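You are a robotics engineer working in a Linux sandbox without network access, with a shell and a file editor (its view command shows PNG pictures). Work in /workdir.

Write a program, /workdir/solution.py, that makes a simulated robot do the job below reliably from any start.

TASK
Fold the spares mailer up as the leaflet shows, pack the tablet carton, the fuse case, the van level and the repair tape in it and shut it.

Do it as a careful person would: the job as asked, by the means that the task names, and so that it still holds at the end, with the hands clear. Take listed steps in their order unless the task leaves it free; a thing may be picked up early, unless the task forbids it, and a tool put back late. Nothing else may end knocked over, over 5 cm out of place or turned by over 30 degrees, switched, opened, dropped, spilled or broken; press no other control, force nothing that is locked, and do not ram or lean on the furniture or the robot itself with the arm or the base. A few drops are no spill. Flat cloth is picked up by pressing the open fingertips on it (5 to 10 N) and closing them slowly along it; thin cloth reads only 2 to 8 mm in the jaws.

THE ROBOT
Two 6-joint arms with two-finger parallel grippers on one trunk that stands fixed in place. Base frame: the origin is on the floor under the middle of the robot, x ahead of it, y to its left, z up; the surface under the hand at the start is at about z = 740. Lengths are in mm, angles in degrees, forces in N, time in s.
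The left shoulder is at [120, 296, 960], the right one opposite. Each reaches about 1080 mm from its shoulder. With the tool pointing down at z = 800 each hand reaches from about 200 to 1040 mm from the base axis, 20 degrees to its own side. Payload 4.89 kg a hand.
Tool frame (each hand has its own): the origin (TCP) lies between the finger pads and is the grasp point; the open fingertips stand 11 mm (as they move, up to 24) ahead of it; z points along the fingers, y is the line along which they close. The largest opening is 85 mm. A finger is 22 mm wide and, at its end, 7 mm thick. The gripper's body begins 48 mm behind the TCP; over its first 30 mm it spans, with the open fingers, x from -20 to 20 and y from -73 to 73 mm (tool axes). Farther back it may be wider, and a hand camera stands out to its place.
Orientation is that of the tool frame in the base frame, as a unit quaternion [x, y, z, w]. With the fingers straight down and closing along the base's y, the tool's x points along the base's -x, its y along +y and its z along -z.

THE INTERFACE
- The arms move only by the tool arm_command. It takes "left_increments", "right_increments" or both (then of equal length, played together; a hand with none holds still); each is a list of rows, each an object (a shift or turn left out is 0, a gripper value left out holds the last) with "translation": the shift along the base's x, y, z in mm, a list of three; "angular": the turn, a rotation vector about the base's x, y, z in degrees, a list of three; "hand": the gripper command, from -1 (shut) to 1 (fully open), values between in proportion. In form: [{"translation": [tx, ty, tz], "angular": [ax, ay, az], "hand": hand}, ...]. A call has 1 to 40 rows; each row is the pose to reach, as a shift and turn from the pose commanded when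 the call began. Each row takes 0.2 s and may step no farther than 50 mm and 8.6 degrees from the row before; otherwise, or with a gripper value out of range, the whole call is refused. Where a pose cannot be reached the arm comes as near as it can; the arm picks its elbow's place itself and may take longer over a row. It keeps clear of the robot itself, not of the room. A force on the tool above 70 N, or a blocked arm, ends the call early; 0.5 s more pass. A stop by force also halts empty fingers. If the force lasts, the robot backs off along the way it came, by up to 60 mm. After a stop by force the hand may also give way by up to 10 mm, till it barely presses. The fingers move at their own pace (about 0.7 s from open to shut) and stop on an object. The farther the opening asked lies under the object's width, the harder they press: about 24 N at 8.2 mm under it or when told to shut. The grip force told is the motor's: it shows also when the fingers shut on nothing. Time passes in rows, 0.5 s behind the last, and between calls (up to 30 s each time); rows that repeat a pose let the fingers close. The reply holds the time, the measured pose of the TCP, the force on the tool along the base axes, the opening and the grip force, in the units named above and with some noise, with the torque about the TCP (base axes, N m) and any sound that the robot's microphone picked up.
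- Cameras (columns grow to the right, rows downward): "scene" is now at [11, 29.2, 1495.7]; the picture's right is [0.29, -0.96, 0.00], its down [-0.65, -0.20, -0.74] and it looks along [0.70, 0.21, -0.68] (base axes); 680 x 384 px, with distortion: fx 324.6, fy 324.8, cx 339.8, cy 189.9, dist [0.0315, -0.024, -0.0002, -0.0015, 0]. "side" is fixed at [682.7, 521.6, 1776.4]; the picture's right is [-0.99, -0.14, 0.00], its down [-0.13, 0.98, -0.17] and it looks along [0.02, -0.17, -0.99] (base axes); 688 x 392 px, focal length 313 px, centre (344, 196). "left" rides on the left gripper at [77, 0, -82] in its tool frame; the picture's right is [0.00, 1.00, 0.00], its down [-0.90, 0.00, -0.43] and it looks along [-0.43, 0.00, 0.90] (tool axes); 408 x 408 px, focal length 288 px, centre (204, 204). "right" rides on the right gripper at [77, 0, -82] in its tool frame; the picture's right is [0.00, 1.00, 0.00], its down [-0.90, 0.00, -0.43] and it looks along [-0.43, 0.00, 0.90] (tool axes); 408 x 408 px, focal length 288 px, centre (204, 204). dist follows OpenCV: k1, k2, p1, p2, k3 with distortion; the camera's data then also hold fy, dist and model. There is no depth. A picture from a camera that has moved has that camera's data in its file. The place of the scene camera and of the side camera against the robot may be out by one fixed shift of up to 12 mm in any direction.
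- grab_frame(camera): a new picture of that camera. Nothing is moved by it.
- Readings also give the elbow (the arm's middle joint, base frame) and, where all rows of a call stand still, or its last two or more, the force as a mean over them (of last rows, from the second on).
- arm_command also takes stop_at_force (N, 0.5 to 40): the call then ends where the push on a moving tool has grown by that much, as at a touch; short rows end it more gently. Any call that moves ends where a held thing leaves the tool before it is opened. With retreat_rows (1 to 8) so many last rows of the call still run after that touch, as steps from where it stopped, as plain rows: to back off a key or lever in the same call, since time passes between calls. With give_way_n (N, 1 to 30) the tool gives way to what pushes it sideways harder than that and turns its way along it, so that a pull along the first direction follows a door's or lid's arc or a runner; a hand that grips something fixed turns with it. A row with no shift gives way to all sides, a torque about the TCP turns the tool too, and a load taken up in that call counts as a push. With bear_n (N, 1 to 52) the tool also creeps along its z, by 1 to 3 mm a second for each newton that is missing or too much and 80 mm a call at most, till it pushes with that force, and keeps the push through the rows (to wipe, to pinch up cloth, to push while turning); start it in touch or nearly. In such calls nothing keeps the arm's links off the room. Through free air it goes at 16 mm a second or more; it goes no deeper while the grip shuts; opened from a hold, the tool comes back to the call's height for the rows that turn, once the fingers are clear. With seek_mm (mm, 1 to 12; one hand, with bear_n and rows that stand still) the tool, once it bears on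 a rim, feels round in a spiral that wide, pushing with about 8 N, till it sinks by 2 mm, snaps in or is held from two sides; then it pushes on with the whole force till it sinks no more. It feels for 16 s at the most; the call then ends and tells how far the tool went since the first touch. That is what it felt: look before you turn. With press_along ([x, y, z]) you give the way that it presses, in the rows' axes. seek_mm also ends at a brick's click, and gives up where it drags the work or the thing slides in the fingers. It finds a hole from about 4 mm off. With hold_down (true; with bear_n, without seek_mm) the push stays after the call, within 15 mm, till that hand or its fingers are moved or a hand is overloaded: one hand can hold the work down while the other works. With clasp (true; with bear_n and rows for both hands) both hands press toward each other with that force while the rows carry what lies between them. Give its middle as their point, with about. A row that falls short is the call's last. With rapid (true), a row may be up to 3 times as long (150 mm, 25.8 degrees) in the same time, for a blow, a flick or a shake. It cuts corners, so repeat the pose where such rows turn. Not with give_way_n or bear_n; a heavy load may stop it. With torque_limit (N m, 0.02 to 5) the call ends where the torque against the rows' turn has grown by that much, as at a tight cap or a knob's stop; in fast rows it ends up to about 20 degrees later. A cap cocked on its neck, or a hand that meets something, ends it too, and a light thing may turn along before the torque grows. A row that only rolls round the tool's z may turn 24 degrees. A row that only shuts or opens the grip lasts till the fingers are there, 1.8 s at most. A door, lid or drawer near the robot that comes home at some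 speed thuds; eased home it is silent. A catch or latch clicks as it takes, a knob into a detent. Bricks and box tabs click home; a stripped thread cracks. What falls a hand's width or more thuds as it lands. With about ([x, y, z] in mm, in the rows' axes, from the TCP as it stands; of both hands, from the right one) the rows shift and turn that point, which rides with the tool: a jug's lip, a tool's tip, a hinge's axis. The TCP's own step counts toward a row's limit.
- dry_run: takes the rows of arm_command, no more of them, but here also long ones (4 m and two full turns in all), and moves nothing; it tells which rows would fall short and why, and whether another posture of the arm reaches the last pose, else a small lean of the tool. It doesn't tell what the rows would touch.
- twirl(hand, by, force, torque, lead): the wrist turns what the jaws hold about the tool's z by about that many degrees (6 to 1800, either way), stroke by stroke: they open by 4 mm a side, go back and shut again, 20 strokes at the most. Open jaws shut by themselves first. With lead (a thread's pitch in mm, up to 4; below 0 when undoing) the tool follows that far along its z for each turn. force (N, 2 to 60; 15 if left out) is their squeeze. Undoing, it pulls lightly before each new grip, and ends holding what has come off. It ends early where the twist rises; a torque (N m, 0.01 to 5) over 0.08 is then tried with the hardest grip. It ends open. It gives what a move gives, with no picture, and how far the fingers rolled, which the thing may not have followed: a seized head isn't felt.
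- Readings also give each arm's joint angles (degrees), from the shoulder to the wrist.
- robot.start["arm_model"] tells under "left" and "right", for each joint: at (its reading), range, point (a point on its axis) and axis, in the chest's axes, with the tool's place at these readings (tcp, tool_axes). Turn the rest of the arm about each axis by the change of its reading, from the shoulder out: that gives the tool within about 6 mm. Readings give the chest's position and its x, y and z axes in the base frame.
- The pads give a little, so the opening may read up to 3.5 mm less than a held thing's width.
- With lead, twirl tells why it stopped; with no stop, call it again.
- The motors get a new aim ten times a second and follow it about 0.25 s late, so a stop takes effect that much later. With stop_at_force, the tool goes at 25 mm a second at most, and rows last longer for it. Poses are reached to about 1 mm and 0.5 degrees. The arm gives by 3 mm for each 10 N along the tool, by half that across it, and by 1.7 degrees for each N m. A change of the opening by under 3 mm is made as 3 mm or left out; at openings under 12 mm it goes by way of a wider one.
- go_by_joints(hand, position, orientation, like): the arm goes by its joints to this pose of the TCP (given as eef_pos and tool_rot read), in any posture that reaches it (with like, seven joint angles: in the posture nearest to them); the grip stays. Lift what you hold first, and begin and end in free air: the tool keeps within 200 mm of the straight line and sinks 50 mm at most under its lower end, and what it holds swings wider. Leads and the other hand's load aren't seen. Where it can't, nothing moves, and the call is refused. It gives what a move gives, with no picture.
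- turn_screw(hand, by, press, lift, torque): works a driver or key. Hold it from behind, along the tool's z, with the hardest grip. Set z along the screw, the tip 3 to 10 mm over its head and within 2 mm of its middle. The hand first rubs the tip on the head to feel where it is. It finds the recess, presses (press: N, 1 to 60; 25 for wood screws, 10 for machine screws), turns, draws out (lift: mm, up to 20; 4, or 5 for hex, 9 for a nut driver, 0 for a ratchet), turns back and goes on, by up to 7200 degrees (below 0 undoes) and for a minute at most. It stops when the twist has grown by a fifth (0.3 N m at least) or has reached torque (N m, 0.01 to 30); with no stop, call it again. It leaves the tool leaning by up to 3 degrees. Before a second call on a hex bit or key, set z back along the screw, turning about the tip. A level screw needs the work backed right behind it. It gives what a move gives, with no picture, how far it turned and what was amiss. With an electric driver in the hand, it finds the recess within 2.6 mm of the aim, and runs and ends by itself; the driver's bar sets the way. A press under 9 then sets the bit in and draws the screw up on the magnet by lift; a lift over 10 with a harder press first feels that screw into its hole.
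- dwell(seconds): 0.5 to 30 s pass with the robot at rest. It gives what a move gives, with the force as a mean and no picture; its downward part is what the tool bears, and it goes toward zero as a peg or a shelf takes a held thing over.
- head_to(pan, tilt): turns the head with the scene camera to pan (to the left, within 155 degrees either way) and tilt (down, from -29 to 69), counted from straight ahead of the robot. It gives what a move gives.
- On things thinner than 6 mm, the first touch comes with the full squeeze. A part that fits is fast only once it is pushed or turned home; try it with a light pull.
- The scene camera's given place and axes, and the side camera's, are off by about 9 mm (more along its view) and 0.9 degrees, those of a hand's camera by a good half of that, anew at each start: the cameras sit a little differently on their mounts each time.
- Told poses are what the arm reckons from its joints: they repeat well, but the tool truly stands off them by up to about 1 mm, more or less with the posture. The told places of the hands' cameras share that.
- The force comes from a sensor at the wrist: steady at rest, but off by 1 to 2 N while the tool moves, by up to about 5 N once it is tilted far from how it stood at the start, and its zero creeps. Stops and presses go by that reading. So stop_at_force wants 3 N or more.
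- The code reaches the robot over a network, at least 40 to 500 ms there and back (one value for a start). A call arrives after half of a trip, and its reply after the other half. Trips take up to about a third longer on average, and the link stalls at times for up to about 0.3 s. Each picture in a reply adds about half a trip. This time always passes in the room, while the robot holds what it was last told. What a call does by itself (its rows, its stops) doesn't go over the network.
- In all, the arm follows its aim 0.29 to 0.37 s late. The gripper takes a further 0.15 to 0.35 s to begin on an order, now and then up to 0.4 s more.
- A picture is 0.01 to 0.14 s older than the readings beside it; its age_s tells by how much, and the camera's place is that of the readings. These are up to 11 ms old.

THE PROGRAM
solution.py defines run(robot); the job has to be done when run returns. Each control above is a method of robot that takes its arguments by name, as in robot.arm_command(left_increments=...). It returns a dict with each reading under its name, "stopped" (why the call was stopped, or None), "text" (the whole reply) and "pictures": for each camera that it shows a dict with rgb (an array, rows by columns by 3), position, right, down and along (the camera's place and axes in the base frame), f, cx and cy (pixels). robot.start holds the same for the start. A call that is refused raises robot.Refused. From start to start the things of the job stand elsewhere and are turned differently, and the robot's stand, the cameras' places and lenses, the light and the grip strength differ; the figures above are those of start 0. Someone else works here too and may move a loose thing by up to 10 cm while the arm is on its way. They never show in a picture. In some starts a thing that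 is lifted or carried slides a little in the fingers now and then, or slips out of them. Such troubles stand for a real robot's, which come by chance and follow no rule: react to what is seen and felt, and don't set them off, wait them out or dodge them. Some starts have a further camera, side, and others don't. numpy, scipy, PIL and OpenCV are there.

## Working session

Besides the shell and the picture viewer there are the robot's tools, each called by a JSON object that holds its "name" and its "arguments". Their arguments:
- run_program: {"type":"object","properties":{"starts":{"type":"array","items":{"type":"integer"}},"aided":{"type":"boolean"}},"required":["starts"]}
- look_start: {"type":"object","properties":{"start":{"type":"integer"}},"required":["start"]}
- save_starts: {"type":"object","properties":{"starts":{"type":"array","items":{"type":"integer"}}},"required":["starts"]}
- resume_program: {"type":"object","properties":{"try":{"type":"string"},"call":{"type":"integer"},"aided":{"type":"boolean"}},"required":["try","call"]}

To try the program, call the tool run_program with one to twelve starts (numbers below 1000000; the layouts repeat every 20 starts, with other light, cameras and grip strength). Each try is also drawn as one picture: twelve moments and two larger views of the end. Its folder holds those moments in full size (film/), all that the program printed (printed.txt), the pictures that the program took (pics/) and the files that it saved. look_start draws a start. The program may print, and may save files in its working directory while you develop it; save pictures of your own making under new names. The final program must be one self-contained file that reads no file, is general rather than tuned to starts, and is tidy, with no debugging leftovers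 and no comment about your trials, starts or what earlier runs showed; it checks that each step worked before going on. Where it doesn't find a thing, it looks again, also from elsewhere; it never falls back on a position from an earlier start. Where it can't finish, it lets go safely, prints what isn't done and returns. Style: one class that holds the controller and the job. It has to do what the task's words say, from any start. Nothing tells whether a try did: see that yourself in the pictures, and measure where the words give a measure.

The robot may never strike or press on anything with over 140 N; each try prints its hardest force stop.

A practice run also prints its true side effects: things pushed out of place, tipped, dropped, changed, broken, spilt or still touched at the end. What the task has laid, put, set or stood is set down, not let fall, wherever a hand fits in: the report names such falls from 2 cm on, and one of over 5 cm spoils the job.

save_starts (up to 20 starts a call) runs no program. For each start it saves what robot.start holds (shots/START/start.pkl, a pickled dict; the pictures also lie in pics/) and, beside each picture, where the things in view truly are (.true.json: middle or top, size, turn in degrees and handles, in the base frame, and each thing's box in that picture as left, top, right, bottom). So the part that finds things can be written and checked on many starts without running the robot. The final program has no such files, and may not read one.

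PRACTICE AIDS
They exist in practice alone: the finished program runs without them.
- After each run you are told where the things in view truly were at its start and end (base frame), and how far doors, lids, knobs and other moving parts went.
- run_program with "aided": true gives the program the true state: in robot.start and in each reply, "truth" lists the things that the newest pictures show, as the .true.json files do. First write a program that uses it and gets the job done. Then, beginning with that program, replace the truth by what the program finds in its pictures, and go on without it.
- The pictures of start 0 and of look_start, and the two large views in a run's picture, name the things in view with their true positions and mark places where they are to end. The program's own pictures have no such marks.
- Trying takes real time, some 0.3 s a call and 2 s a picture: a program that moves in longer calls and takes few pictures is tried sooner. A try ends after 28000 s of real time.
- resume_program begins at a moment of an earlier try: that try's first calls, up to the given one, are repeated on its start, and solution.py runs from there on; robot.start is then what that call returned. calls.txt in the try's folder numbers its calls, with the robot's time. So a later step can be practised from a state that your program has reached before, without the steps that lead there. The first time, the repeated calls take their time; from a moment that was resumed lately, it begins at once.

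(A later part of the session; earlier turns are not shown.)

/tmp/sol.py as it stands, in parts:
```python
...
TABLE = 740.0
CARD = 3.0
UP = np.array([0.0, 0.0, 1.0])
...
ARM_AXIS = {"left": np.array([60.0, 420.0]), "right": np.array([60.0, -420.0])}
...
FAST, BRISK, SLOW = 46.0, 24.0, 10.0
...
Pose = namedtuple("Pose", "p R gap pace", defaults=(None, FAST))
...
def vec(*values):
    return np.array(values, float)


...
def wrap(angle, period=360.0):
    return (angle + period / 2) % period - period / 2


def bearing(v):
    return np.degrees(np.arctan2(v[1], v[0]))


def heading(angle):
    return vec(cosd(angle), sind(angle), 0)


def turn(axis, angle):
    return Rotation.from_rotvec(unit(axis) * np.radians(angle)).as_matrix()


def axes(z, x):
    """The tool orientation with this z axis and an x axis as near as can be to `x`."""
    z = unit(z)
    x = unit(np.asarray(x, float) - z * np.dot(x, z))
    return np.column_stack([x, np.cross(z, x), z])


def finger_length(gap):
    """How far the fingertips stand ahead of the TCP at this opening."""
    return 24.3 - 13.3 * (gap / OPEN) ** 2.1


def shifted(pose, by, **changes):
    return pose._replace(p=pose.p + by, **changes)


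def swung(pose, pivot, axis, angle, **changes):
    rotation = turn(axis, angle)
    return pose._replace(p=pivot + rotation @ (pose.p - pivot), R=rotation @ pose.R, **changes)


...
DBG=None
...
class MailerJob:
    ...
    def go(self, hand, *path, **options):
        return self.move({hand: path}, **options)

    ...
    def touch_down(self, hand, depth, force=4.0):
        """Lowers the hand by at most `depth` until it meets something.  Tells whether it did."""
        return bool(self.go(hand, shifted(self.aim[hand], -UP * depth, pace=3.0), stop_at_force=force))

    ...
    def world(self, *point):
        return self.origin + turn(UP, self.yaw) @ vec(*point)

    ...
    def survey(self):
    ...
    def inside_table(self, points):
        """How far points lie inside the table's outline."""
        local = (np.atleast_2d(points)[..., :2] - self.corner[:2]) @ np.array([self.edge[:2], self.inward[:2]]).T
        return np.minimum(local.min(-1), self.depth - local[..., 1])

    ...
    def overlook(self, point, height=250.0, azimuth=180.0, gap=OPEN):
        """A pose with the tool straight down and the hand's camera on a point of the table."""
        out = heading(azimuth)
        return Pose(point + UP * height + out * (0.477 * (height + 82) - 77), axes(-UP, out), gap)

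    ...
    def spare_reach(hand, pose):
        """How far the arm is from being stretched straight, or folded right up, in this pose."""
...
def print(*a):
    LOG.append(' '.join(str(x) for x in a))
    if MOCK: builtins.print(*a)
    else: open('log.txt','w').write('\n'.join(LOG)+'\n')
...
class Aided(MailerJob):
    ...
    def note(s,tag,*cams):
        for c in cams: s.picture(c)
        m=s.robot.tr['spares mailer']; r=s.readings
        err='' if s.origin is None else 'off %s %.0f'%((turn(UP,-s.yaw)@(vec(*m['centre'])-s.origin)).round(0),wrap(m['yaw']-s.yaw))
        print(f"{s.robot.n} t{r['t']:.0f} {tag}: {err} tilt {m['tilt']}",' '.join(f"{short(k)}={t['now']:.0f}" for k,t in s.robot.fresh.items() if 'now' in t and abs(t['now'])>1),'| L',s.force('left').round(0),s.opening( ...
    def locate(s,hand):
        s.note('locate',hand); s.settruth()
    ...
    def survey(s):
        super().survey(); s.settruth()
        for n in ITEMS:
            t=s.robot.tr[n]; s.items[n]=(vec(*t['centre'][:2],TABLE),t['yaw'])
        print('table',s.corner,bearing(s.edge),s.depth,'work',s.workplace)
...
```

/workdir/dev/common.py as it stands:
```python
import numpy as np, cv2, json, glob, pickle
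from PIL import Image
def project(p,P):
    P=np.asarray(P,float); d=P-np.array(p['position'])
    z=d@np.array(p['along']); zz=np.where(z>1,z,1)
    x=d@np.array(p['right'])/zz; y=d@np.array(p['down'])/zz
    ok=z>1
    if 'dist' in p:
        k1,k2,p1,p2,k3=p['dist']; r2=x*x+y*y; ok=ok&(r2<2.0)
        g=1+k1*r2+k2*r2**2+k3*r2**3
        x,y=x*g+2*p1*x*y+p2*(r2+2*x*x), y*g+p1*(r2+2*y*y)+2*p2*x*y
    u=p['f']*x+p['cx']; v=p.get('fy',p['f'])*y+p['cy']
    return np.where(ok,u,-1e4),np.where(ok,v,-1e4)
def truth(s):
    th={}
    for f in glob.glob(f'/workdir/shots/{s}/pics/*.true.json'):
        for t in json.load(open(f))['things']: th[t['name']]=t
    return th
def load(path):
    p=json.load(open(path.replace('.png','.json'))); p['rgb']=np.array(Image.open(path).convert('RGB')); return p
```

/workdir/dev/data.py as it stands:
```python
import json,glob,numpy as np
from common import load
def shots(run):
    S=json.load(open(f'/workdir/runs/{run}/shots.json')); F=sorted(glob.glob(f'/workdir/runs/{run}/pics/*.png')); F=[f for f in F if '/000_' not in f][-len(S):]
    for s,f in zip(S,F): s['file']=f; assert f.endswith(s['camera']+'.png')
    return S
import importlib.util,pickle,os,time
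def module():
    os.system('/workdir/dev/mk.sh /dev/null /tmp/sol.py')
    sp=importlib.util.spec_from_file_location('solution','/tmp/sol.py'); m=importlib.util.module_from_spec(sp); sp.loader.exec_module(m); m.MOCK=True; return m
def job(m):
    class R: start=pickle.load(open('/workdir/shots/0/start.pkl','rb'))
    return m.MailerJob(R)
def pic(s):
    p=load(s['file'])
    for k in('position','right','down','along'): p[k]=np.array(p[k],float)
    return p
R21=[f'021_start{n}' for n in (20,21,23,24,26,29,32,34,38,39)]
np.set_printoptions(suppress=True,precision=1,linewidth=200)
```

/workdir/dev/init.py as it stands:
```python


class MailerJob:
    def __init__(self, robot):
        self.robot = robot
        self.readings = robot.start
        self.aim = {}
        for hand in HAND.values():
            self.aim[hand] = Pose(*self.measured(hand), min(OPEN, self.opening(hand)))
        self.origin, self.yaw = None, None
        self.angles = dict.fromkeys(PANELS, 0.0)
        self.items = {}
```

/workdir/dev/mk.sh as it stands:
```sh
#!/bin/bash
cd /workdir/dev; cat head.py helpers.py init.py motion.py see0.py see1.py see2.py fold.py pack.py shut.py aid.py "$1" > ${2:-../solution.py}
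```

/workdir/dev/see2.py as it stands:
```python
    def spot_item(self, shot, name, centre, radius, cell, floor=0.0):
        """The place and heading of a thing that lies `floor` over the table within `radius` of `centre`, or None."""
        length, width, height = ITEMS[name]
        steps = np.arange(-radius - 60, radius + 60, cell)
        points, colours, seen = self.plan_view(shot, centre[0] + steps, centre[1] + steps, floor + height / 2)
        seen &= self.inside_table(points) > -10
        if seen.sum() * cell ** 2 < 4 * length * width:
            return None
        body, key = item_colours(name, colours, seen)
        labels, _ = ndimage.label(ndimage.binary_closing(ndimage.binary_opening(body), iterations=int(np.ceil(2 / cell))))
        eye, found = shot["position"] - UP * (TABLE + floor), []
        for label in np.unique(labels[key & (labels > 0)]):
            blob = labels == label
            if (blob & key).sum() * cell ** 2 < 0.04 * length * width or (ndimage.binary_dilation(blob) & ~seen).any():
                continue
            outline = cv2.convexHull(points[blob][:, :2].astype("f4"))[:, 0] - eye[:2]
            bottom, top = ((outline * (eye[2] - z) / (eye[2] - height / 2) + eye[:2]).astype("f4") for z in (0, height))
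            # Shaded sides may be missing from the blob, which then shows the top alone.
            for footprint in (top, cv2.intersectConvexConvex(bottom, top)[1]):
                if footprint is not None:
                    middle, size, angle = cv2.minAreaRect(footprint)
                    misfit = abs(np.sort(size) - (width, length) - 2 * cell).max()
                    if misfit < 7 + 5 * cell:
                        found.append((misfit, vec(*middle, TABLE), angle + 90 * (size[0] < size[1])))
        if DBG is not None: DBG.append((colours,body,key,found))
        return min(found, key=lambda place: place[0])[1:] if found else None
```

```bash
cd /workdir/dev; python3 - <<'E'
s=open('see2.py').read()
a=s.index("            outline = cv2.convexHull"); b=s.index("        if DBG")
s=s[:a]+'''            outline = cv2.convexHull((points[blob] - eye)[:, :2].astype("f4"))[:, 0]
            foot, top = (outline * float((eye[2] - z) / (eye[2] - height / 2)) for z in (0, height))
            area, core = cv2.intersectConvexConvex(foot, top)
            if area < 0.2 * length * width:
                continue
            _, sides, angle = cv2.minAreaRect(core)
            for yaw in (angle, angle + 90):
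                # The far edges are those of the top; the near ones may take in a side, if it is lit.
                frame, size = turn(UP, yaw)[:2, :2], vec(length, width) + 1.5 * cell
                low, high = (top @ frame).min(0), (top @ frame).max(0)
                flank = np.maximum(0, np.maximum(low, -high)) * height / (eye[2] - height)
                excess = high - low - size
                middle = (low + high + np.sign(low) * np.clip(excess, 0, flank)) / 2
                misfit = abs(excess - np.clip(excess, 0, flank)).max()
                if misfit < 5 + 5 * cell:
                    found.append((misfit, vec(*(eye[:2] + frame @ middle), TABLE), yaw))
'''+s[b:]
open('see2.py','w').write(s)
E
python3 v6.py
```

```text
20 tc [33.  9.] -1 m0/1 fc [19. 10.] -3 m0/2 vl [15.  2.] 0 m4/1 rt [11.  2.] 71 m2/2 
     vl [-2.4 -2.2] -0 m0 rt [-1.4 -1.5] -19 m0 tc [-2.2  0.2] -0 m0 fc [-3.1  0.1] 0 m1 
21 tc [-6.  3.] 3 m2/1 fc [-13.   0.] 4 m0/1 vl [-6. -2.] 5 m14/2 rt [-1. -3.] 18 m0/2 
     vl [-2.6 -3.6] 0 m0 rt [-1.8 -2.9] -27 m0 tc [-1.8  0.2] -0 m0 fc [-4.2  0.1] 0 m0 
23 tc [26.  3.] 1 m2/1 fc [17.  0.] -1 m0/2 vl [16.  2.] -1 m14/2 rt [17.  1.] -17 m0/2 
     vl [-2.  -2.3] -0 m1 rt [-3.5 -1.5] -62 m0 tc [-4.4  0.6] 0 m0 fc [-3.4  1.1] -1 m2 
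24 tc [-14.  -6.] 1 m0/1 fc [-25.  -8.] 3 m9/2 vl [-12.  -6.] 0 m11/2 rt [-13.  -5.] 66 m0/2 
     vl [-0.2 -1.3] -0 m2 rt [-0.3 -1.5] 21 m0 tc [0.2 1. ] 0 m0 fc [-1.7  1.1] -0 m0 
26 tc [10.  2.] 3 m0/1 fc [-6. -3.] -1 m0/2 vl [13. -2.] 2 m14/2 rt [8. 0.] -33 m0/2 
     vl [-2.7 -2.2] 0 m0 rt [-2.3 -2.4] -78 m0 tc [-0.5 -0.6] -0 m0 fc [-1.9 -1. ] -0 m0 
29 tc [-28.  -8.] -3 m0/1 fc [-39.  -4.] -0 m0/1 vl [-22.  -6.] -1 m11/2 rt [-24.  -5.] 8 m0/2 
     vl [-2.6 -0.5] -0 m2 rt [-2.8 -0.1] -82 m2 tc [-0.4 -0.9] 0 m1 fc [-2.   1.2] 0 m0 
32 tc [-16. -14.] 2 m2/1 fc [-25. -14.] -1 m0/1 vl [-14.  -3.] -1 m3/1 rt [-18.  -5.] 38 m0/2 
     vl [-2.7 -1.4] 0 m0 rt [-1.3 -1.5] 83 m1 tc [0.2 0.8] 0 m0 fc [-1.1  1.2] -1 m0 
34 tc [-20. -16.] 1 m0/1 fc [-25. -14.] -1 m0/2 vl [-10. -11.] 1 m12/2 rt [-9. -9.] 63 m4/2 
     vl [-2.3 -1.3] -0 m1 rt [-2.8 -1.1] -27 m0 tc [-1.1 -1.2] -1 m0 fc [-2.5 -1. ] -0 m0 
38 tc [21. -8.] 2 m0/1 fc [13. -9.] 3 m1/1 vl [12. -5.] 1 m0/2 rt [ 9. -6.] 64 m0/2 
     vl [-1.2 -3.2] -0 m1 rt [-1.6 -2.2] 1 m1 tc [-3.6  0.1] -0 m0 fc [-4.3  0.7] 0 m0 
39 tc [-11. -18.] 5 m0/1 fc [-16. -16.] -2 m0/2 vl [-3.  0.] -1 m2/2 rt [-7. -2.] 90 m0/2 
     vl [-4.3 -2.4] 1 m0 rt [-4.3 -2. ] 45 m0 tc [-4.7 -0.9] -1 m0 fc [-4.7  0.1] -0 m2 
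```

```bash
cd /workdir/runs; grep -h "TEXT\|STOP" */log.txt | sed 's/[0-9.-]\+/N/g' | sort | uniq -c | sort -rn | head -20; cat 021_start34/log.txt; head -30 021_start34/calls.txt | cut -c1-260; grep -h "picked\|set \|stowed" 020_start4/log.txt 018_start0/log.txt | cut -c1-40,100-300; cd ../dev; python3 - <<'E'
from common import *
import pickle
t=pickle.load(open('tables.pkl','rb'))
from data import *
m=module()
for n in range(20):
    T=truth(n); M=T['spares mailer']; print(n,M['centre'][:2],M['yaw'], t[n] if n in t else '')
E
```

```text
     18    STOP N stopped in row N (left hand): the force on the tool changed by as much as was asked; the commanded pose now lies on the row's line
      8    STOP N stopped in row N (right hand): the force on the tool changed by as much as was asked; the commanded pose now lies on the row's lin
      7    TEXT N right hand out of reach, approached as far as the arm can: row N (row N: joint N at its end (N is at the shoulder); short by N mm and N degrees)
      5    TEXT N heard: click, click
      2    STOP N stopped in row N (left hand): the held thing left the tool; the commanded pose is now the measured one
      1    TEXT N right hand out of reach, approached as far as the arm can: row N (row N: the arm would meet the robot's body; short by N mm and N degrees)
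      1    TEXT N left hand out of reach, approached as far as the arm can: row N (row N: joint N at its end (N is at the shoulder); short by N mm and N degrees)
      1    STOP N stopped in row N (right hand): the held thing left the tool; the commanded pose is now the measured one
table [250.8  75.5 740. ] 45.5 826.0 work [510.  50. 740.]
1 2.4 s arm_command
2 3.6 s head_to
3 3.8 s grab_frame
4 8.1 s arm_command
5 8.2 s grab_frame
6 10.5 s arm_command
7 10.6 s grab_frame
8 12.9 s arm_command
9 13.0 s grab_frame
10 15.2 s arm_command
11 15.4 s grab_frame
12 18.0 s arm_command
13 18.2 s grab_frame
14 20.5 s arm_command
15 20.6 s grab_frame
16 24.6 s arm_command
17 27.6 s arm_command
18 27.7 s grab_frame
19 30.0 s arm_command
20 30.1 s grab_frame
21 32.4 s arm_command
22 32.5 s grab_frame
23 34.8 s arm_command
24 34.9 s grab_frame
25 37.1 s arm_command
26 37.2 s grab_frame
27 40.5 s arm_command
28 40.6 s grab_frame
29 43.2 s arm_command
30 43.3 s grab_frame
7 t369 picked tablet carton: off [0. 0.  L [-0.  1.  0.] 45.4 R [ 0. -1. -1.] 0.0
10 t378 set tablet carton: off [0. 0. 1.=81 row=90 | L [-0.  1.  1.] 45.4 R [ 0. -1. -1.] 0.0
13 t381 stowed tablet carton: off [-1.  90 rwt=81 | L [-0.  1. -0.] 51.1 R [-0. -1. -1.] 0.0
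19 t397 picked fuse case: off [-1.  0.   [-1.  0. -0.] 43.9 R [ 0. -1. -1.] 0.0
22 t406 set fuse case: off [-1.  0.  1.]98 low=90 | L [0. 0. 2.] 43.9 R [-0. -1. -1.] 0.0
25 t410 stowed fuse case: off [ 1. -0.  wt=82 | L [-0.  0.  0.] 49.0 R [-0. -1. -1.] 0.0
31 t424 picked van level: off [ 1. -0.  98 front=89 | L [1. 0. 0.] 0.0 R [ 0. -1. -2.] 43.9
34 t433 set van level: off [ 1. -0.  1.]81 row=90 | L [ 0. -0.  1.] 0.0 R [-0. -0. -0.] 43.9
37 t437 stowed van level: off [ 1. -0.   L [ 0. -0.  1.] 0.0 R [ 0. -1. -2.] 49.0
43 t451 picked repair tape: off [ 1. -0.. 0. 0.] 0.0 R [-0. -1. -2.] 50.0
46 t460 set repair tape: off [ 1. -0.  1w=98 lwt=82 | L [ 0. -0.  0.] 0.0 R [-0. -1. -0.] 50.0
49 t464 stowed repair tape: off [ 1. -0. lwt=82 | L [0. 0. 0.] 0.0 R [-0. -1. -2.] 59.8
8 t15 picked van level: off [0. 0. 1.] 0
11 t22 set van level: off [0. 0. 1.] 0 t
18 t34 picked repair tape: off [0. 0. 1.
21 t41 set repair tape: off [0. 0. 1.] 0
56 t139 picked fuse case: off [0. 0. 2.]0.] 0.0
59 t146 set fuse case: off [0. 0. 2.] 0 
66 t159 picked tablet carton: off [0. 0..  0.  0.] 0.0
69 t166 set tablet carton: off [0. 0. 2.
159 t319 picked tablet carton: off [0. 0ow=90 | L [ 0. -0. -1.] 45.2 R [-0.  0.  0.] 0.0
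162 t326 set tablet carton: off [-1.  3.0 lfe=90 lid=-5 riw=99 row=90 | L [0. 0. 3.] 45.2 R [-0. -0.  0.] 0.0
165 t330 stowed tablet carton: off [-1. be=90 back=85 rwt=81 | L [ 0.  0. -1.] 53.1 R [-0. -0. -0.] 0.0
172 t343 picked fuse case: off [-178.  1lbe=90 back=89 lid=2 rfe=90 riw=99 | L [ 0.  0. 21.] 37.7 R [ 0. -0.  0.] 0.0
176 t351 set fuse case: off [-189.  176.t=90 back=89 lid=2 tuck=69 | L [ 1. -0.  0.] 31.3 R [-0. -0.  0.] 0.0
179 t354 stowed fuse case: off [-189.  1ront=90 back=89 lid=2 tuck=69 | L [ 1. -0.  0.] 51.3 R [ 0. -0. -0.] 0.0
185 t365 picked van level: off [-189.  1 riw=99 rfe=90 lwt=81 liw=99 | L [ 1. -1. -0.] 0.0 R [-0. -0. -1.] 44.1
188 t373 set van level: off [-189.  176.t=90 back=89 lid=2 lfe=90 | L [ 0. -1.  0.] 0.0 R [ 0. -0.  0.] 44.1
191 t376 stowed van level: off [-189.  1ront=90 tuck=69 lid=2 back=89 | L [ 1. -1.  0.] 0.0 R [-0.  0. -0.] 51.3
197 t387 picked repair tape: off [-189. 99 lfe=90 rfe=90 lwt=81 liw=99 | L [ 1. -1.  0.] 0.0 R [-0. -0. -1.] 42.0
200 t394 set repair tape: off [-189.  17ont=90 back=89 lfe=90 lid=2 | L [ 2. -0.  0.] 0.0 R [0. 0. 0.] 42.0
203 t397 stowed repair tape: off [-189.  front=90 lfe=90 tuck=69 lid=2 | L [ 2. -1.  0.] 0.0 R [-0.  0. -0.] 60.9
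0 [752.0, 404.0] -103.0 (np.float64(45.0), array([240.2,  53.7]), np.float64(852.0))
1 [755.0, 407.0] -130.0 (np.float64(46.0), array([227.9,  51.5]), np.float64(826.0))
2 [722.0, 390.0] -141.0 (np.float64(45.0), array([213.3,  52.3]), np.float64(862.0))
3 [722.0, 257.0] -96.0 (np.float64(45.0), array([226. ,  53.7]), np.float64(840.0))
4 [779.0, 151.0] -173.0 (np.float64(0.5), array([206.6, 272.9]), np.float64(830.0))
5 [722.0, 353.0] -156.0 (np.float64(44.5), array([223.5,  37.9]), np.float64(820.0))
6 [793.0, 153.0] -172.0 (np.float64(1.0), array([198. , 284.6]), np.float64(808.0))
7 [748.0, 360.0] -116.0 (np.float64(44.5), array([234.8,  35. ]), np.float64(818.0))
8 [798.0, 337.0] -142.0 (np.float64(44.0), array([231.,  46.]), np.float64(804.0))
9 [775.0, 133.0] 156.0 (np.float64(-0.5), array([193.5, 287.3]), np.float64(836.0))
10 [780.0, 334.0] -106.0 (np.float64(46.0), array([212.5,  41.3]), np.float64(832.0))
11 [743.0, 390.0] -107.0 (np.float64(45.0), array([226. ,  62.2]), np.float64(814.0))
12 [795.0, 247.0] -140.0 (np.float64(44.0), array([286.8, -78. ]), np.float64(842.0))
13 [715.0, 395.0] -129.0 (np.float64(45.5), array([205.7,  60.9]), np.float64(804.0))
14 [834.0, 398.0] 124.0 (np.float64(45.0), array([278.4,  86.3]), np.float64(804.0))
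15 [741.0, 383.0] -131.0 (np.float64(45.0), array([224.6,  46.7]), np.float64(830.0))
16 [801.0, 374.0] -124.0 (np.float64(44.5), array([229.4,  66.2]), np.float64(816.0))
17 [769.0, 400.0] -130.0 (np.float64(45.0), array([220.4,  56.6]), np.float64(818.0))
18 [741.0, 289.0] -162.0 (np.float64(45.0), array([228.9,  50.9]), np.float64(810.0))
19 [714.0, 356.0] -106.0 (np.float64(45.5), array([215.7,  51.1]), np.float64(848.0))
```

```bash
cd /workdir/runs; sed -n '/^15[0-9] /,/^179 /p' 018_start0/log.txt | cut -c1-230; grep -h "out of reach\|STOP" 018_start0/log.txt 018_start4/log.txt 016*/log.txt| cut -c1-250; grep -h "aside\|set fuse\|set tab" 018_start0/log.txt | cut -c1-200; grep -rh "commanded pose" */printed.txt */calls.txt | head -3; python3 - <<'E'
import json
S=json.load(open('/workdir/runs/018_start0/shots.json'))
for s in S:
    if 150<s['n']<175: print(s['n'],s['camera'],s['origin'],{k:v[0][:2] for k,v in s['items'].items()},s['readings']['left_eef_pos'])
E
```

```text
152 t307 locate: off [-1. -1.  1.] 0 tilt 0 lwt=74 rwt=81 lfe=90 rfe=90 liw=105 low=90 | L [ 1. -1.  0.] 36.5 R [-0. -0.  0.] 36.5
153 t307 locate: off [0. 0. 1.] 0 tilt 0 lwt=74 rwt=81 lfe=90 rfe=90 liw=105 low=90 | L [ 1. -1.  0.] 36.5 R [-0. -0.  0.] 36.5
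159 t319 picked tablet carton: off [0. 0. 1.] 0 tilt 0 lbe=90 rwt=81 rfe=90 row=90 back=89 riw=99 low=90 | L [ 0. -0. -1.] 45.2 R [-0.  0.  0.] 0.0
   STOP 162 stopped in row 3 (left hand): the force on the tool changed by as much as was asked; the commanded pose now lies on the row's line
162 t326 set tablet carton: off [-1.  3.  2.] 0 tilt 0 liw=104 back=83 low=90 front=87 lwt=76 lbe=90 lfe=90 lid=-5 riw=99 row=90 | L [0. 0. 3.] 45.2 R [-0. -0.  0.] 0.0
165 t330 stowed tablet carton: off [-1. 51. 55.] -2 tilt 10 front=88 lwt=76 lfe=90 liw=103 low=90 lbe=90 back=85 rwt=81 | L [ 0.  0. -1.] 53.1 R [-0. -0. -0.] 0.0
   TEXT 170 heard: click, click
   STOP 171 stopped in row 3 (left hand): the held thing left the tool; the commanded pose is now the measured one
172 t343 picked fuse case: off [-178.  197.   23.] -16 tilt 5 front=91 lfe=90 liw=99 lwt=81 low=90 lbe=90 back=89 lid=2 rfe=90 riw=99 | L [ 0.  0. 21.] 37.7 R [ 0. -0.  0.] 0.0
   STOP 173 stopped in row 3 (left hand): the held thing left the tool; the commanded pose is now the measured one
176 t351 set fuse case: off [-189.  176.   19.] -12 tilt 18 rfe=90 row=90 riw=99 rwt=81 rbe=90 front=90 back=89 lid=2 tuck=69 | L [ 1. -0.  0.] 31.3 R [-0. -0.  0.] 0.0
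179 t354 stowed fuse case: off [-189.  176.   19.] -12 tilt 18 rfe=90 row=90 rwt=81 riw=99 rbe=90 front=90 back=89 lid=2 tuck=69 | L [ 1. -0.  0.] 51.3 R [ 0. -0. -0.] 0.0
   STOP 11 stopped in row 3 (right hand): the force on the tool changed by as much as was asked; the commanded pose now lies on the row's lin
   STOP 21 stopped in row 3 (right hand): the force on the tool changed by as much as was asked; the commanded pose now lies on the row's lin
   STOP 28 stopped in row 4 (left hand): the force on the tool changed by as much as was asked; the commanded pose now lies on the row's line
   STOP 59 stopped in row 3 (left hand): the force on the tool changed by as much as was asked; the commanded pose now lies on the row's line
   STOP 69 stopped in row 3 (left hand): the force on the tool changed by as much as was asked; the commanded pose now lies on the row's line
   STOP 162 stopped in row 3 (left hand): the force on the tool changed by as much as was asked; the commanded pose now lies on the row's line
   STOP 171 stopped in row 3 (left hand): the held thing left the tool; the commanded pose is now the measured one
   STOP 173 stopped in row 3 (left hand): the held thing left the tool; the commanded pose is now the measured one
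   TEXT 211 right hand out of reach, approached as far as the arm can: row 2 (row 2: joint 3 at its end (1 is at the shoulder); short by 10.0 mm and 3.0 degrees)
   TEXT 218 right hand out of reach, approached as far as the arm can: row 7 (row 7: joint 3 at its end (1 is at the shoulder); short by 11.0 mm and 0.0 degrees)
   TEXT 257 right hand out of reach, approached as far as the arm can: row 27 (row 27: joint 3 at its end (1 is at the shoulder); short by 9.0 mm and 2.0 degrees)
   STOP 11 stopped in row 3 (right hand): the force on the tool changed by as much as was asked; the commanded pose now lies on the row's lin
   STOP 21 stopped in row 3 (right hand): the force on the tool changed by as much as was asked; the commanded pose now lies on the row's lin
   STOP 28 stopped in row 5 (left hand): the force on the tool changed by as much as was asked; the commanded pose now lies on the row's line
   STOP 59 stopped in row 3 (left hand): the force on the tool changed by as much as was asked; the commanded pose now lies on the row's line
   STOP 69 stopped in row 3 (left hand): the force on the tool changed by as much as was asked; the commanded pose now lies on the row's line
   STOP 162 stopped in row 3 (left hand): the force on the tool changed by as much as was asked; the commanded pose now lies on the row's line
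   STOP 174 stopped in row 2 (left hand): the force on the tool changed by as much as was asked; the commanded pose now lies on the row's line
   STOP 186 stopped in row 2 (right hand): the force on the tool changed by as much as was asked; the commanded pose now lies on the row's lin
   STOP 198 stopped in row 2 (right hand): the force on the tool changed by as much as was asked; the commanded pose now lies on the row's lin
   TEXT 224 left hand out of reach, approached as far as the arm can: row 12 (row 12: joint 6 at its end (1 is at the shoulder); short by 1.0 mm and 7.0 degrees)
   TEXT 242 right hand out of reach, approached as far as the arm can: row 12 (row 12: joint 6 at its end (1 is at the shoulder); short by 2.0 mm and 4.0 degrees)
   TEXT 249 right hand out of reach, approached as far as the arm can: row 7 (row 7: joint 6 at its end (1 is at the shoulder); short by 18.0 mm and 0.0 degrees)
   TEXT 255 right hand out of reach, approached as far as the arm can: row 1 (row 1: joint 6 at its end (1 is at the shoulder); short by 5.0 mm and 8.0 degrees)
   TEXT 267 right hand out of reach, approached as far as the arm can: row 1 (row 1: joint 6 at its end (1 is at the shoulder); short by 7.0 mm and 4.0 degrees)
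   STOP 22 stopped in row 4 (left hand): the force on the tool changed by as much as was asked; the commanded pose now lies on the row's line
   STOP 27 stopped in row 3 (left hand): the force on the tool changed by as much as was asked; the commanded pose now lies on the row's line
   STOP 94 stopped in row 8 (right hand): the held thing left the tool; the commanded pose is now the measured one
   STOP 22 stopped in row 4 (left hand): the force on the tool changed by as much as was asked; the commanded pose now lies on the row's line
59 t146 set fuse case: off [0. 0. 2.] 0 tilt 0 lfe=-1 | L [1. 0. 1.] 44.1 R [0. 0. 0.] 0.0
69 t166 set tablet carton: off [0. 0. 2.] 0 tilt 0  | L [ 2. -3.  2.] 50.5 R [-0. -0. -0.] 0.0
162 t326 set tablet carton: off [-1.  3.  2.] 0 tilt 0 liw=104 back=83 low=90 front=87 lwt=76 lbe=90 lfe=90 lid=-5 riw=99 row=90 | L [0. 0. 3.] 45.2 R [-0. -0.  0.] 0.0
176 t351 set fuse case: off [-189.  176.   19.] -12 tilt 18 rfe=90 row=90 riw=99 rwt=81 rbe=90 front=90 back=89 lid=2 tuck=69 | L [ 1. -0.  0.] 31.3 R [-0. -0.  0.] 0.0
STOPPED stopped in row 8 (right hand): the force on the tool changed by as much as was asked; the commanded pose now lies on the row's line, as far along as the tool got
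stopped in row 8 (right hand): the force on the tool changed by as much as was asked; the commanded pose now lies on the row's line, as far along as the tool got
STOPPED stopped in row 14 (left hand): the force on the tool changed by as much as was asked; the commanded pose now lies on the row's line, as far along as the tool got
152 right [517.0, 13.0, 740.0] {'tablet carton': [800.0, 200.0], 'fuse case': [680.0, 240.0], 'van level': [680.0, -220.0], 'repair tape': [800.0, -180.0]} [456.5, 131.7, 957.4]
153 left [516.0, 14.0, 740.0] {'tablet carton': [800.0, 200.0], 'fuse case': [680.0, 240.0], 'van level': [680.0, -220.0], 'repair tape': [800.0, -180.0]} [456.5, 131.7, 957.4]
156 left [516.0, 14.0, 740.0] {'tablet carton': [800.0, 200.0], 'fuse case': [680.0, 240.0], 'van level': [680.0, -220.0], 'repair tape': [800.0, -180.0]} [776.4, 207.1, 869.7]
165 left [516.0, 14.0, 740.0] {'tablet carton': [523.0, 46.0], 'fuse case': [680.0, 240.0], 'van level': [680.0, -220.0], 'repair tape': [800.0, -180.0]} [522.2, 46.5, 864.5]
168 left [516.0, 14.0, 740.0] {'tablet carton': [523.0, 46.0], 'fuse case': [680.0, 240.0], 'van level': [680.0, -220.0], 'repair tape': [800.0, -180.0]} [657.3, 247.0, 870.0]
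```

```bash
cd /workdir/dev; cat > r4.py <<'E'
def run(robot):
    j=Aided(robot); j.survey()
    j.go('left',j.overlook(j.world(0,40,0))); j.locate('left')
    for spot,line,gap,ang,push in (((0,0),0,85,40,6),((-191,0),90,85,40,6),((-191,0),90,85,30,12),((0,0),0,85,30,12)):
        c=j.world(*spot,CARD); home=bearing(ARM_AXIS['left']-c[:2])
        az=j.yaw+line+90; az=home+wrap(az+ang/2-home,180)-ang/2
        touch=Pose(c+UP*finger_length(gap),axes(-UP,heading(az)),gap)
        print('spare',j.spare_reach('left',touch),az)
        if j.spare_reach('left',touch)<5: continue
        j.go('left',shifted(touch,UP*90),shifted(touch,UP*25),shifted(touch,UP*5,pace=SLOW))
        j.touch_down('left',14); a=j.aim['left']
        end=swung(a,a.p,UP,ang,pace=8.0)
        j.go('left',a,a,end,end,bear_n=push,press_along=[0,0,-1])
        j.go('left',shifted(j.aim['left'],UP*15,pace=SLOW),j.overlook(j.world(0,20,0))); j.locate('left'); print(spot,ang,push,j.origin,j.yaw)
E
./mk.sh r4.py; echo ok
```

```text
ok
```

{"name": "run_program", "arguments": {"starts": [9,14], "aided": true}}

```text
start 9: the program ran to its end; ended at 41 s after 16 calls; force stops 0; side effects: none; picture: runs/022_start9/film.png
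truly, at the start (base frame, mm): spares mailer middle [775.0, 133.0, 741.0], turned 156.0 degrees; tablet carton middle [1004.0, 180.0, 749.0], turned -24.0 degrees; spares mailer inside top [773.0, 129.0, 743.0], turned 156.0 degrees; fuse case middle [1061.0, -79.0, 749.0], turned -175.0 degrees; van level middle [503.0, 43.0, 748.0], turned 131.0 degrees; repair tape middle [486.0, -49.0, 749.0], turned 37.0 degrees; spares mailer tuck flap middle [673.0, -95.0, 741.0], turned to -0.0 degrees (shut 90.0, open 0.0); spares mailer lid middle [706.0, -22.0, 741.0], turned to -0.0 degrees (shut 90.0, open 0.0); spares mailer right lid wing middle [606.0, 21.0, 741.0], turned to 0.0 degrees (shut 90.0, open 0.0); spares mailer left lid wing middle [804.0, -67.0, 741.0], turned to 0.0 degrees (shut 90.0, open 0.0); leaflet middle [881.0, -301.0, 873.0], turned -178.0 degrees; spares mailer right inner wall middle [599.0, 211.0, 741.0], turned to 0.0 degrees (shut 90.0, open 0.0); spares mailer right wall top middle [628.0, 198.0, 741.0], turned to 0.0 degrees (shut 90.0, open 0.0); spares mailer right front ear middle [699.0, 259.0, 741.0], turned to -0.0 degrees (shut 90.0, open 0.0); spares mailer right outer wall middle [658.0, 185.0, 741.0], turned to -0.0 degrees (shut 90.0, open 0.0); spares mailer back wall middle [740.0, 55.0, 741.0], turned to -0.0 degrees (shut 90.0, open 0.0)
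truly, at the end (base frame, mm): spares mailer middle [774.0, 132.0, 742.0], turned 156.0 degrees; tablet carton middle [1004.0, 180.0, 749.0], turned -24.0 degrees; spares mailer inside top [773.0, 129.0, 743.0], turned 156.0 degrees; fuse case middle [1061.0, -79.0, 749.0], turned -175.0 degrees; van level middle [503.0, 43.0, 748.0], turned 131.0 degrees; repair tape middle [486.0, -49.0, 749.0], turned 37.0 degrees; spares mailer right back ear middle [631.0, 103.0, 742.0], turned to 0.0 degrees (shut 90.0, open 0.0); spares mailer right outer wall middle [658.0, 184.0, 742.0], turned to 0.0 degrees (shut 90.0, open 0.0); spares mailer back wall middle [740.0, 54.0, 742.0], turned to 0.0 degrees (shut 90.0, open 0.0); spares mailer right wall top middle [628.0, 197.0, 742.0], turned to -0.0 degrees (shut 90.0, open 0.0); spares mailer right lid wing middle [607.0, 20.0, 742.0], turned to 0.0 degrees (shut 90.0, open 0.0); spares mailer right inner wall middle [599.0, 209.0, 742.0], turned to -0.0 degrees (shut 90.0, open 0.0); spares mailer lid middle [706.0, -23.0, 742.0], turned to -0.0 degrees (shut 90.0, open 0.0); spares mailer right front ear middle [699.0, 258.0, 742.0], turned to 0.0 degrees (shut 90.0, open 0.0); spares mailer front wall middle [809.0, 210.0, 742.0], turned to 0.1 degrees (shut 90.0, open 0.0); spares mailer left back ear middle [850.0, 7.0, 742.0], turned to 0.0 degrees (shut 90.0, open 0.0)
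truly, parts that move: spares mailer tuck flap turns from 90 (shut) to 0 (open) degrees: -0 at the start, -0 to -0 on the way, -0 at the end; spares mailer lid turns from 90 (shut) to 0 (open) degrees: -0 at the start, -0 to -0 on the way, -0 at the end; spares mailer right lid wing turns from 90 (shut) to 0 (open) degrees: 0 at the start, 0 to 0 on the way, 0 at the end; spares mailer left lid wing turns from 90 (shut) to 0 (open) degrees: 0 at the start, 0 to 0 on the way, 0 at the end; spares mailer right inner wall turns from 90 (shut) to 0 (open) degrees: 0 at the start, 0 to 0 on the way, -0 at the end; spares mailer right wall top turns from 90 (shut) to 0 (open) degrees: 0 at the start, 0 to 0 on the way, -0 at the end; spares mailer right front ear turns from 90 (shut) to 0 (open) degrees: -0 at the start, -0 to -0 on the way, 0 at the end; spares mailer right outer wall turns from 90 (shut) to 0 (open) degrees: -0 at the start, -0 to -0 on the way, 0 at the end

start 14: the program ran to its end; ended at 52 s after 27 calls; force stops 0; side effects: none; picture: runs/022_start14/film.png
truly, at the start (base frame, mm): spares mailer middle [834.0, 398.0, 741.0], turned 124.0 degrees; tablet carton middle [951.0, 621.0, 749.0], turned -82.0 degrees; spares mailer inside top [831.0, 396.0, 743.0], turned 124.0 degrees; fuse case middle [1100.0, 469.0, 749.0], turned 57.0 degrees; van level middle [649.0, 77.0, 748.0], turned -46.0 degrees; repair tape middle [755.0, 73.0, 749.0], turned -153.0 degrees; spares mailer right inner wall middle [727.0, 557.0, 741.0], turned to -0.0 degrees (shut 90.0, open 0.0); spares mailer right lid wing middle [632.0, 392.0, 741.0], turned to 0.0 degrees (shut 90.0, open 0.0); spares mailer right back ear middle [697.0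, 450.0, 741.0], turned to 0.0 degrees (shut 90.0, open 0.0); spares mailer right wall top middle [744.0, 530.0, 741.0], turned to -0.0 degrees (shut 90.0, open 0.0); spares mailer right outer wall middle [763.0, 504.0, 741.0], turned to -0.0 degrees (shut 90.0, open 0.0); spares mailer right front ear middle [837.0, 545.0, 741.0], turned to -0.0 degrees (shut 90.0, open 0.0); spares mailer lid middle [694.0, 303.0, 741.0], turned to -0.0 degrees (shut 90.0, open 0.0); spares mailer back wall middle [763.0, 350.0, 741.0], turned to -0.0 degrees (shut 90.0, open 0.0); spares mailer tuck flap middle [628.0, 258.0, 741.0], turned to -0.0 degrees (shut 90.0, open 0.0)
truly, at the end (base frame, mm): spares mailer middle [796.0, 363.0, 742.0], turned 140.0 degrees; tablet carton middle [951.0, 621.0, 749.0], turned -82.0 degrees; spares mailer inside top [793.0, 360.0, 743.0], turned 140.0 degrees; fuse case middle [1100.0, 469.0, 749.0], turned 57.0 degrees; van level middle [649.0, 77.0, 748.0], turned -46.0 degrees; repair tape middle [755.0, 73.0, 749.0], turned -153.0 degrees; spares mailer right back ear middle [650.0, 376.0, 742.0], turned to 0.0 degrees (shut 90.0, open 0.0); spares mailer back wall middle [741.0, 298.0, 742.0], turned to 0.0 degrees (shut 90.0, open 0.0); spares mailer right outer wall middle [698.0, 445.0, 742.0], turned to 0.0 degrees (shut 90.0, open 0.0); spares mailer right lid wing middle [603.0, 302.0, 742.0], turned to 0.0 degrees (shut 90.0, open 0.0); spares mailer lid middle [687.0, 234.0, 742.0], turned to -0.0 degrees (shut 90.0, open 0.0); spares mailer right wall top middle [673.0, 466.0, 742.0], turned to -0.0 degrees (shut 90.0, open 0.0); spares mailer right inner wall middle [649.0, 487.0, 742.0], turned to -0.0 degrees (shut 90.0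, open 0.0); spares mailer right front ear middle [758.0, 505.0, 742.0], turned to 0.0 degrees (shut 90.0, open 0.0); spares mailer front wall middle [851.0, 429.0, 742.0], turned to 0.1 degrees (shut 90.0, open 0.0); spares mailer left back ear middle [834.0, 222.0, 742.0], turned to 0.0 degrees (shut 90.0, open 0.0)
truly, parts that move: spares mailer right inner wall turns from 90 (shut) to 0 (open) degrees: -0 at the start, -0 to -0 on the way, -0 at the end; spares mailer right lid wing turns from 90 (shut) to 0 (open) degrees: 0 at the start, 0 to 0 on the way, 0 at the end; spares mailer right back ear turns from 90 (shut) to 0 (open) degrees: 0 at the start, 0 to 0 on the way, 0 at the end; spares mailer right wall top turns from 90 (shut) to 0 (open) degrees: -0 at the start, -0 to -0 on the way, -0 at the end; spares mailer right outer wall turns from 90 (shut) to 0 (open) degrees: -0 at the start, -0 to 0.1 on the way, 0 at the end; spares mailer right front ear turns from 90 (shut) to 0 (open) degrees: -0 at the start, -0 to -0 on the way, 0 at the end; spares mailer lid turns from 90 (shut) to 0 (open) degrees: -0 at the start, -0 to -0 on the way, -0 at the end; spares mailer back wall turns from 90 (shut) to 0 (open) degrees: -0 at the start, -0 to -0 on the way, 0 at the end
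```

```bash
cd /workdir/runs; cat 022*/log.txt | cut -c1-200
```

```text
table [275.5  80.6 740. ] 45.0 804.0 work [510.  60. 740.]
5 t7 locate: off [0. 0. 1.] 0 tilt 0  | L [ 0. -0.  0.] 85.2 R [0. 0. 0.] 85.2
spare 152.19800707154627 214.0
   STOP 7 stopped in row 5 (left hand): the force on the tool changed by as much as was asked; the commanded pose now lies on the row's line
10 t19 locate: off [-1.  1.  2.] 1 tilt 0  | L [ 1.  0. -0.] 85.2 R [ 0. -0.  0.] 85.2
(0, 0) 40 6 [834. 397. 740.] 125.0
spare 23.578657617679823 125.0
   STOP 12 stopped in row 3 (left hand): the force on the tool changed by as much as was asked; the commanded pose now lies on the row's line
15 t29 locate: off [-0. 10.  2.] 3 tilt 0  | L [ 0.  0. -0.] 85.2 R [ 0. -0.  0.] 85.2
(-191, 0) 40 6 [826. 391. 740.] 128.0
spare 23.53039437499706 128.0
   STOP 17 stopped in row 3 (left hand): the force on the tool changed by as much as was asked; the commanded pose now lies on the row's line
   STOP 19 stopped in row 4 (left hand): the held thing left the tool; the commanded pose is now the measured one
21 t40 locate: off [-3. 40.  2.] 12 tilt 0  | L [-0.  0. -1.] 85.2 R [0. 0. 1.] 85.2
(-191, 0) 30 12 [796. 364. 740.] 140.0
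spare 188.84789422123674 230.0
   STOP 23 stopped in row 4 (left hand): the force on the tool changed by as much as was asked; the commanded pose now lies on the row's line
   STOP 25 stopped in row 4 (left hand): the held thing left the tool; the commanded pose is now the measured one
27 t52 locate: off [-1.  1.  2.] 0 tilt 0  | L [ 0.  0. -0.] 85.2 R [ 0. -0.  1.] 85.2
(0, 0) 30 12 [796. 363. 740.] 140.0
table [191. 277. 740.] 0.0 838.0 work [520.  60. 740.]
5 t10 locate: off [0. 0. 1.] 0 tilt 0  | L [-0.  1. -1.] 85.1 R [ 1. -1.  0.] 85.1
spare 156.10760013755407 66.0
   STOP 7 stopped in row 4 (left hand): the force on the tool changed by as much as was asked; the commanded pose now lies on the row's line
10 t25 locate: off [1. 0. 1.] 0 tilt 0  | L [ 0.  0. -1.] 85.1 R [ 0. -1.  0.] 85.1
(0, 0) 40 6 [774. 133. 740.] 156.0
spare -35.74598345629124 156.0
spare -35.74598345629124 156.0
spare 157.0470251832021 66.0
   STOP 12 stopped in row 4 (left hand): the force on the tool changed by as much as was asked; the commanded pose now lies on the row's line
   STOP 14 stopped in row 4 (left hand): the held thing left the tool; the commanded pose is now the measured one
16 t40 locate: off [-0.  1.  2.] 0 tilt 0  | L [ 1.  0. -1.] 85.1 R [ 0. -1.  0.] 85.1
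(0, 0) 30 12 [774. 132. 740.] 156.0
```

```bash
cd /workdir/dev; cat > r4.py <<'E'
def run(robot):
    j=Aided(robot); j.survey()
    j.go('left',j.overlook(j.world(0,40,0))); j.locate('left')
    for spot,line,gap,ang,push in (((95,86),90,52,30,12),((95,86),90,52,30,24),((92,0),90,85,30,24),((191,0),90,85,-30,24),((0,114.8),0,85,30,24),((160,0),90,85,-30,24)):
        c=j.world(*spot,CARD); home=bearing(ARM_AXIS['left']-c[:2])
        if j.inside_table(c)[0]<55: print('off',spot); continue
        az=j.yaw+line+90; az=home+wrap(az+ang/2-home,180)-ang/2
        touch=Pose(c+UP*finger_length(gap),axes(-UP,heading(az)),gap)
        print('spare',j.spare_reach('left',touch),az)
        if j.spare_reach('left',touch)<5: continue
        j.go('left',shifted(touch,UP*90),shifted(touch,UP*25),shifted(touch,UP*5,pace=SLOW))
        j.touch_down('left',14); a=j.aim['left']
        end=swung(a,a.p,UP,ang,pace=8.0)
        j.go('left',a,a,a,a,end,end,bear_n=push,press_along=[0,0,-1]); j.note('twisted')
        j.go('left',shifted(j.aim['left'],UP*15,pace=SLOW),j.overlook(j.world(0,20,0))); j.locate('left'); print(spot,ang,push,j.origin,j.yaw)
E
./mk.sh r4.py; echo ok
```

```text
ok
```

{"name": "run_program", "arguments": {"starts": [14], "aided": true}}

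```text
start 14: the program ran to its end; ended at 40 s after 21 calls; force stops 0; side effects: none; picture: runs/023_start14/film.png
truly, at the start (base frame, mm): spares mailer middle [834.0, 398.0, 741.0], turned 124.0 degrees; tablet carton middle [951.0, 621.0, 749.0], turned -82.0 degrees; spares mailer inside top [831.0, 396.0, 743.0], turned 124.0 degrees; fuse case middle [1100.0, 469.0, 749.0], turned 57.0 degrees; van level middle [649.0, 77.0, 748.0], turned -46.0 degrees; repair tape middle [755.0, 73.0, 749.0], turned -153.0 degrees; spares mailer right inner wall middle [727.0, 557.0, 741.0], turned to -0.0 degrees (shut 90.0, open 0.0); spares mailer right lid wing middle [632.0, 392.0, 741.0], turned to 0.0 degrees (shut 90.0, open 0.0); spares mailer right back ear middle [697.0, 450.0, 741.0], turned to 0.0 degrees (shut 90.0, open 0.0); spares mailer right wall top middle [744.0, 530.0, 741.0], turned to -0.0 degrees (shut 90.0, open 0.0); spares mailer right outer wall middle [763.0, 504.0, 741.0], turned to -0.0 degrees (shut 90.0, open 0.0); spares mailer right front ear middle [837.0, 545.0, 741.0], turned to -0.0 degrees (shut 90.0, open 0.0); spares mailer lid middle [694.0, 303.0, 741.0], turned to -0.0 degrees (shut 90.0, open 0.0); spares mailer back wall middle [763.0, 350.0, 741.0], turned to -0.0 degrees (shut 90.0, open 0.0); spares mailer tuck flap middle [628.0, 258.0, 741.0], turned to -0.0 degrees (shut 90.0, open 0.0)
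truly, at the end (base frame, mm): spares mailer middle [825.0, 492.0, 742.0], turned 168.0 degrees; tablet carton middle [951.0, 627.0, 749.0], turned -86.0 degrees; spares mailer inside top [825.0, 488.0, 743.0], turned 168.0 degrees; fuse case middle [1100.0, 469.0, 749.0], turned 57.0 degrees; van level middle [649.0, 77.0, 748.0], turned -46.0 degrees; repair tape middle [755.0, 73.0, 749.0], turned -153.0 degrees; spares mailer right outer wall middle [701.0, 518.0, 742.0], turned to 0.0 degrees (shut 90.0, open 0.0); spares mailer right back ear middle [691.0, 435.0, 742.0], turned to 0.2 degrees (shut 90.0, open 0.0); spares mailer right wall top middle [669.0, 525.0, 742.0], turned to 0.0 degrees (shut 90.0, open 0.0); spares mailer back wall middle [808.0, 408.0, 742.0], turned to -0.0 degrees (shut 90.0, open 0.0); spares mailer right inner wall middle [638.0, 532.0, 742.0], turned to -0.0 degrees (shut 90.0, open 0.0); spares mailer right front ear middle [726.0, 599.0, 742.0], turned to 0.0 degrees (shut 90.0, open 0.0); spares mailer right lid wing middle [684.0, 348.0, 742.0], turned to 0.5 degrees (shut 90.0, open 0.0); spares mailer front wall middle [843.0, 575.0, 742.0], turned to -0.0 degrees (shut 90.0, open 0.0); spares mailer lid middle [790.0, 326.0, 742.0], turned to 0.0 degrees (shut 90.0, open 0.0); spares mailer left back ear middle [925.0, 384.0, 742.0], turned to 0.1 degrees (shut 90.0, open 0.0)
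truly, parts that move: spares mailer right inner wall turns from 90 (shut) to 0 (open) degrees: -0 at the start, -0 to -0 on the way, -0 at the end; spares mailer right lid wing turns from 90 (shut) to 0 (open) degrees: 0 at the start, 0 to 0.5 on the way, 0.5 at the end; spares mailer right back ear turns from 90 (shut) to 0 (open) degrees: 0 at the start, 0 to 0.2 on the way, 0.2 at the end; spares mailer right wall top turns from 90 (shut) to 0 (open) degrees: -0 at the start, -0 to -0 on the way, 0 at the end; spares mailer right outer wall turns from 90 (shut) to 0 (open) degrees: -0 at the start, -0 to -0 on the way, 0 at the end; spares mailer right front ear turns from 90 (shut) to 0 (open) degrees: -0 at the start, -0 to -0 on the way, 0 at the end; spares mailer lid turns from 90 (shut) to 0 (open) degrees: -0 at the start, -0 to 0.1 on the way, 0 at the end; spares mailer back wall turns from 90 (shut) to 0 (open) degrees: -0 at the start, -0 to -0 on the way, -0 at the end
```

```bash
cd /workdir/runs; cat 023*/log.txt | cut -c1-150 | grep -v STOP
```

```text
table [275.5  80.6 740. ] 45.0 804.0 work [510.  60. 740.]
5 t7 locate: off [0. 0. 1.] 0 tilt 0  | L [ 0.  0. -0.] 85.2 R [ 0.  0. -0.] 85.2
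spare 278.05215627808957 -235.99999999999994
8 t16 twisted: off [ 28. -27.   2.] 17 tilt 0  | L [ 0. -0. 10.] 52.8 R [ 0.  0. -0.] 85.2
10 t18 locate: off [ 28. -26.   1.] 17 tilt 0  | L [ 0.  0. -1.] 85.2 R [0. 0. 0.] 85.2
(95, 86) 30 12 [840. 436. 740.] 141.0
spare 275.5385323960314 -218.99999999999997
13 t25 twisted: off [ 45. -35.   2.] 27 tilt 0  | L [-2. -0. 24.] 54.0 R [ 0. -0.  0.] 85.2
15 t27 locate: off [ 46. -35.   2.] 27 tilt 0  | L [ 0.  0. -1.] 85.2 R [ 0. -0.  0.] 85.2
(95, 86) 30 24 [826. 492. 740.] 168.0
off (92, 0)
off (191, 0)
spare 183.68239413637764 78.0
18 t36 twisted: off [1. 0. 2.] 0 tilt 0  | L [-4.  4. 22.] 88.0 R [1. 0. 0.] 85.2
21 t40 locate: off [1. 0. 2.] 0 tilt 0  | L [ 0. -0. -0.] 85.2 R [0. 0. 0.] 85.2
(0, 114.8) 30 24 [825. 492. 740.] 168.0
off (160, 0)
```

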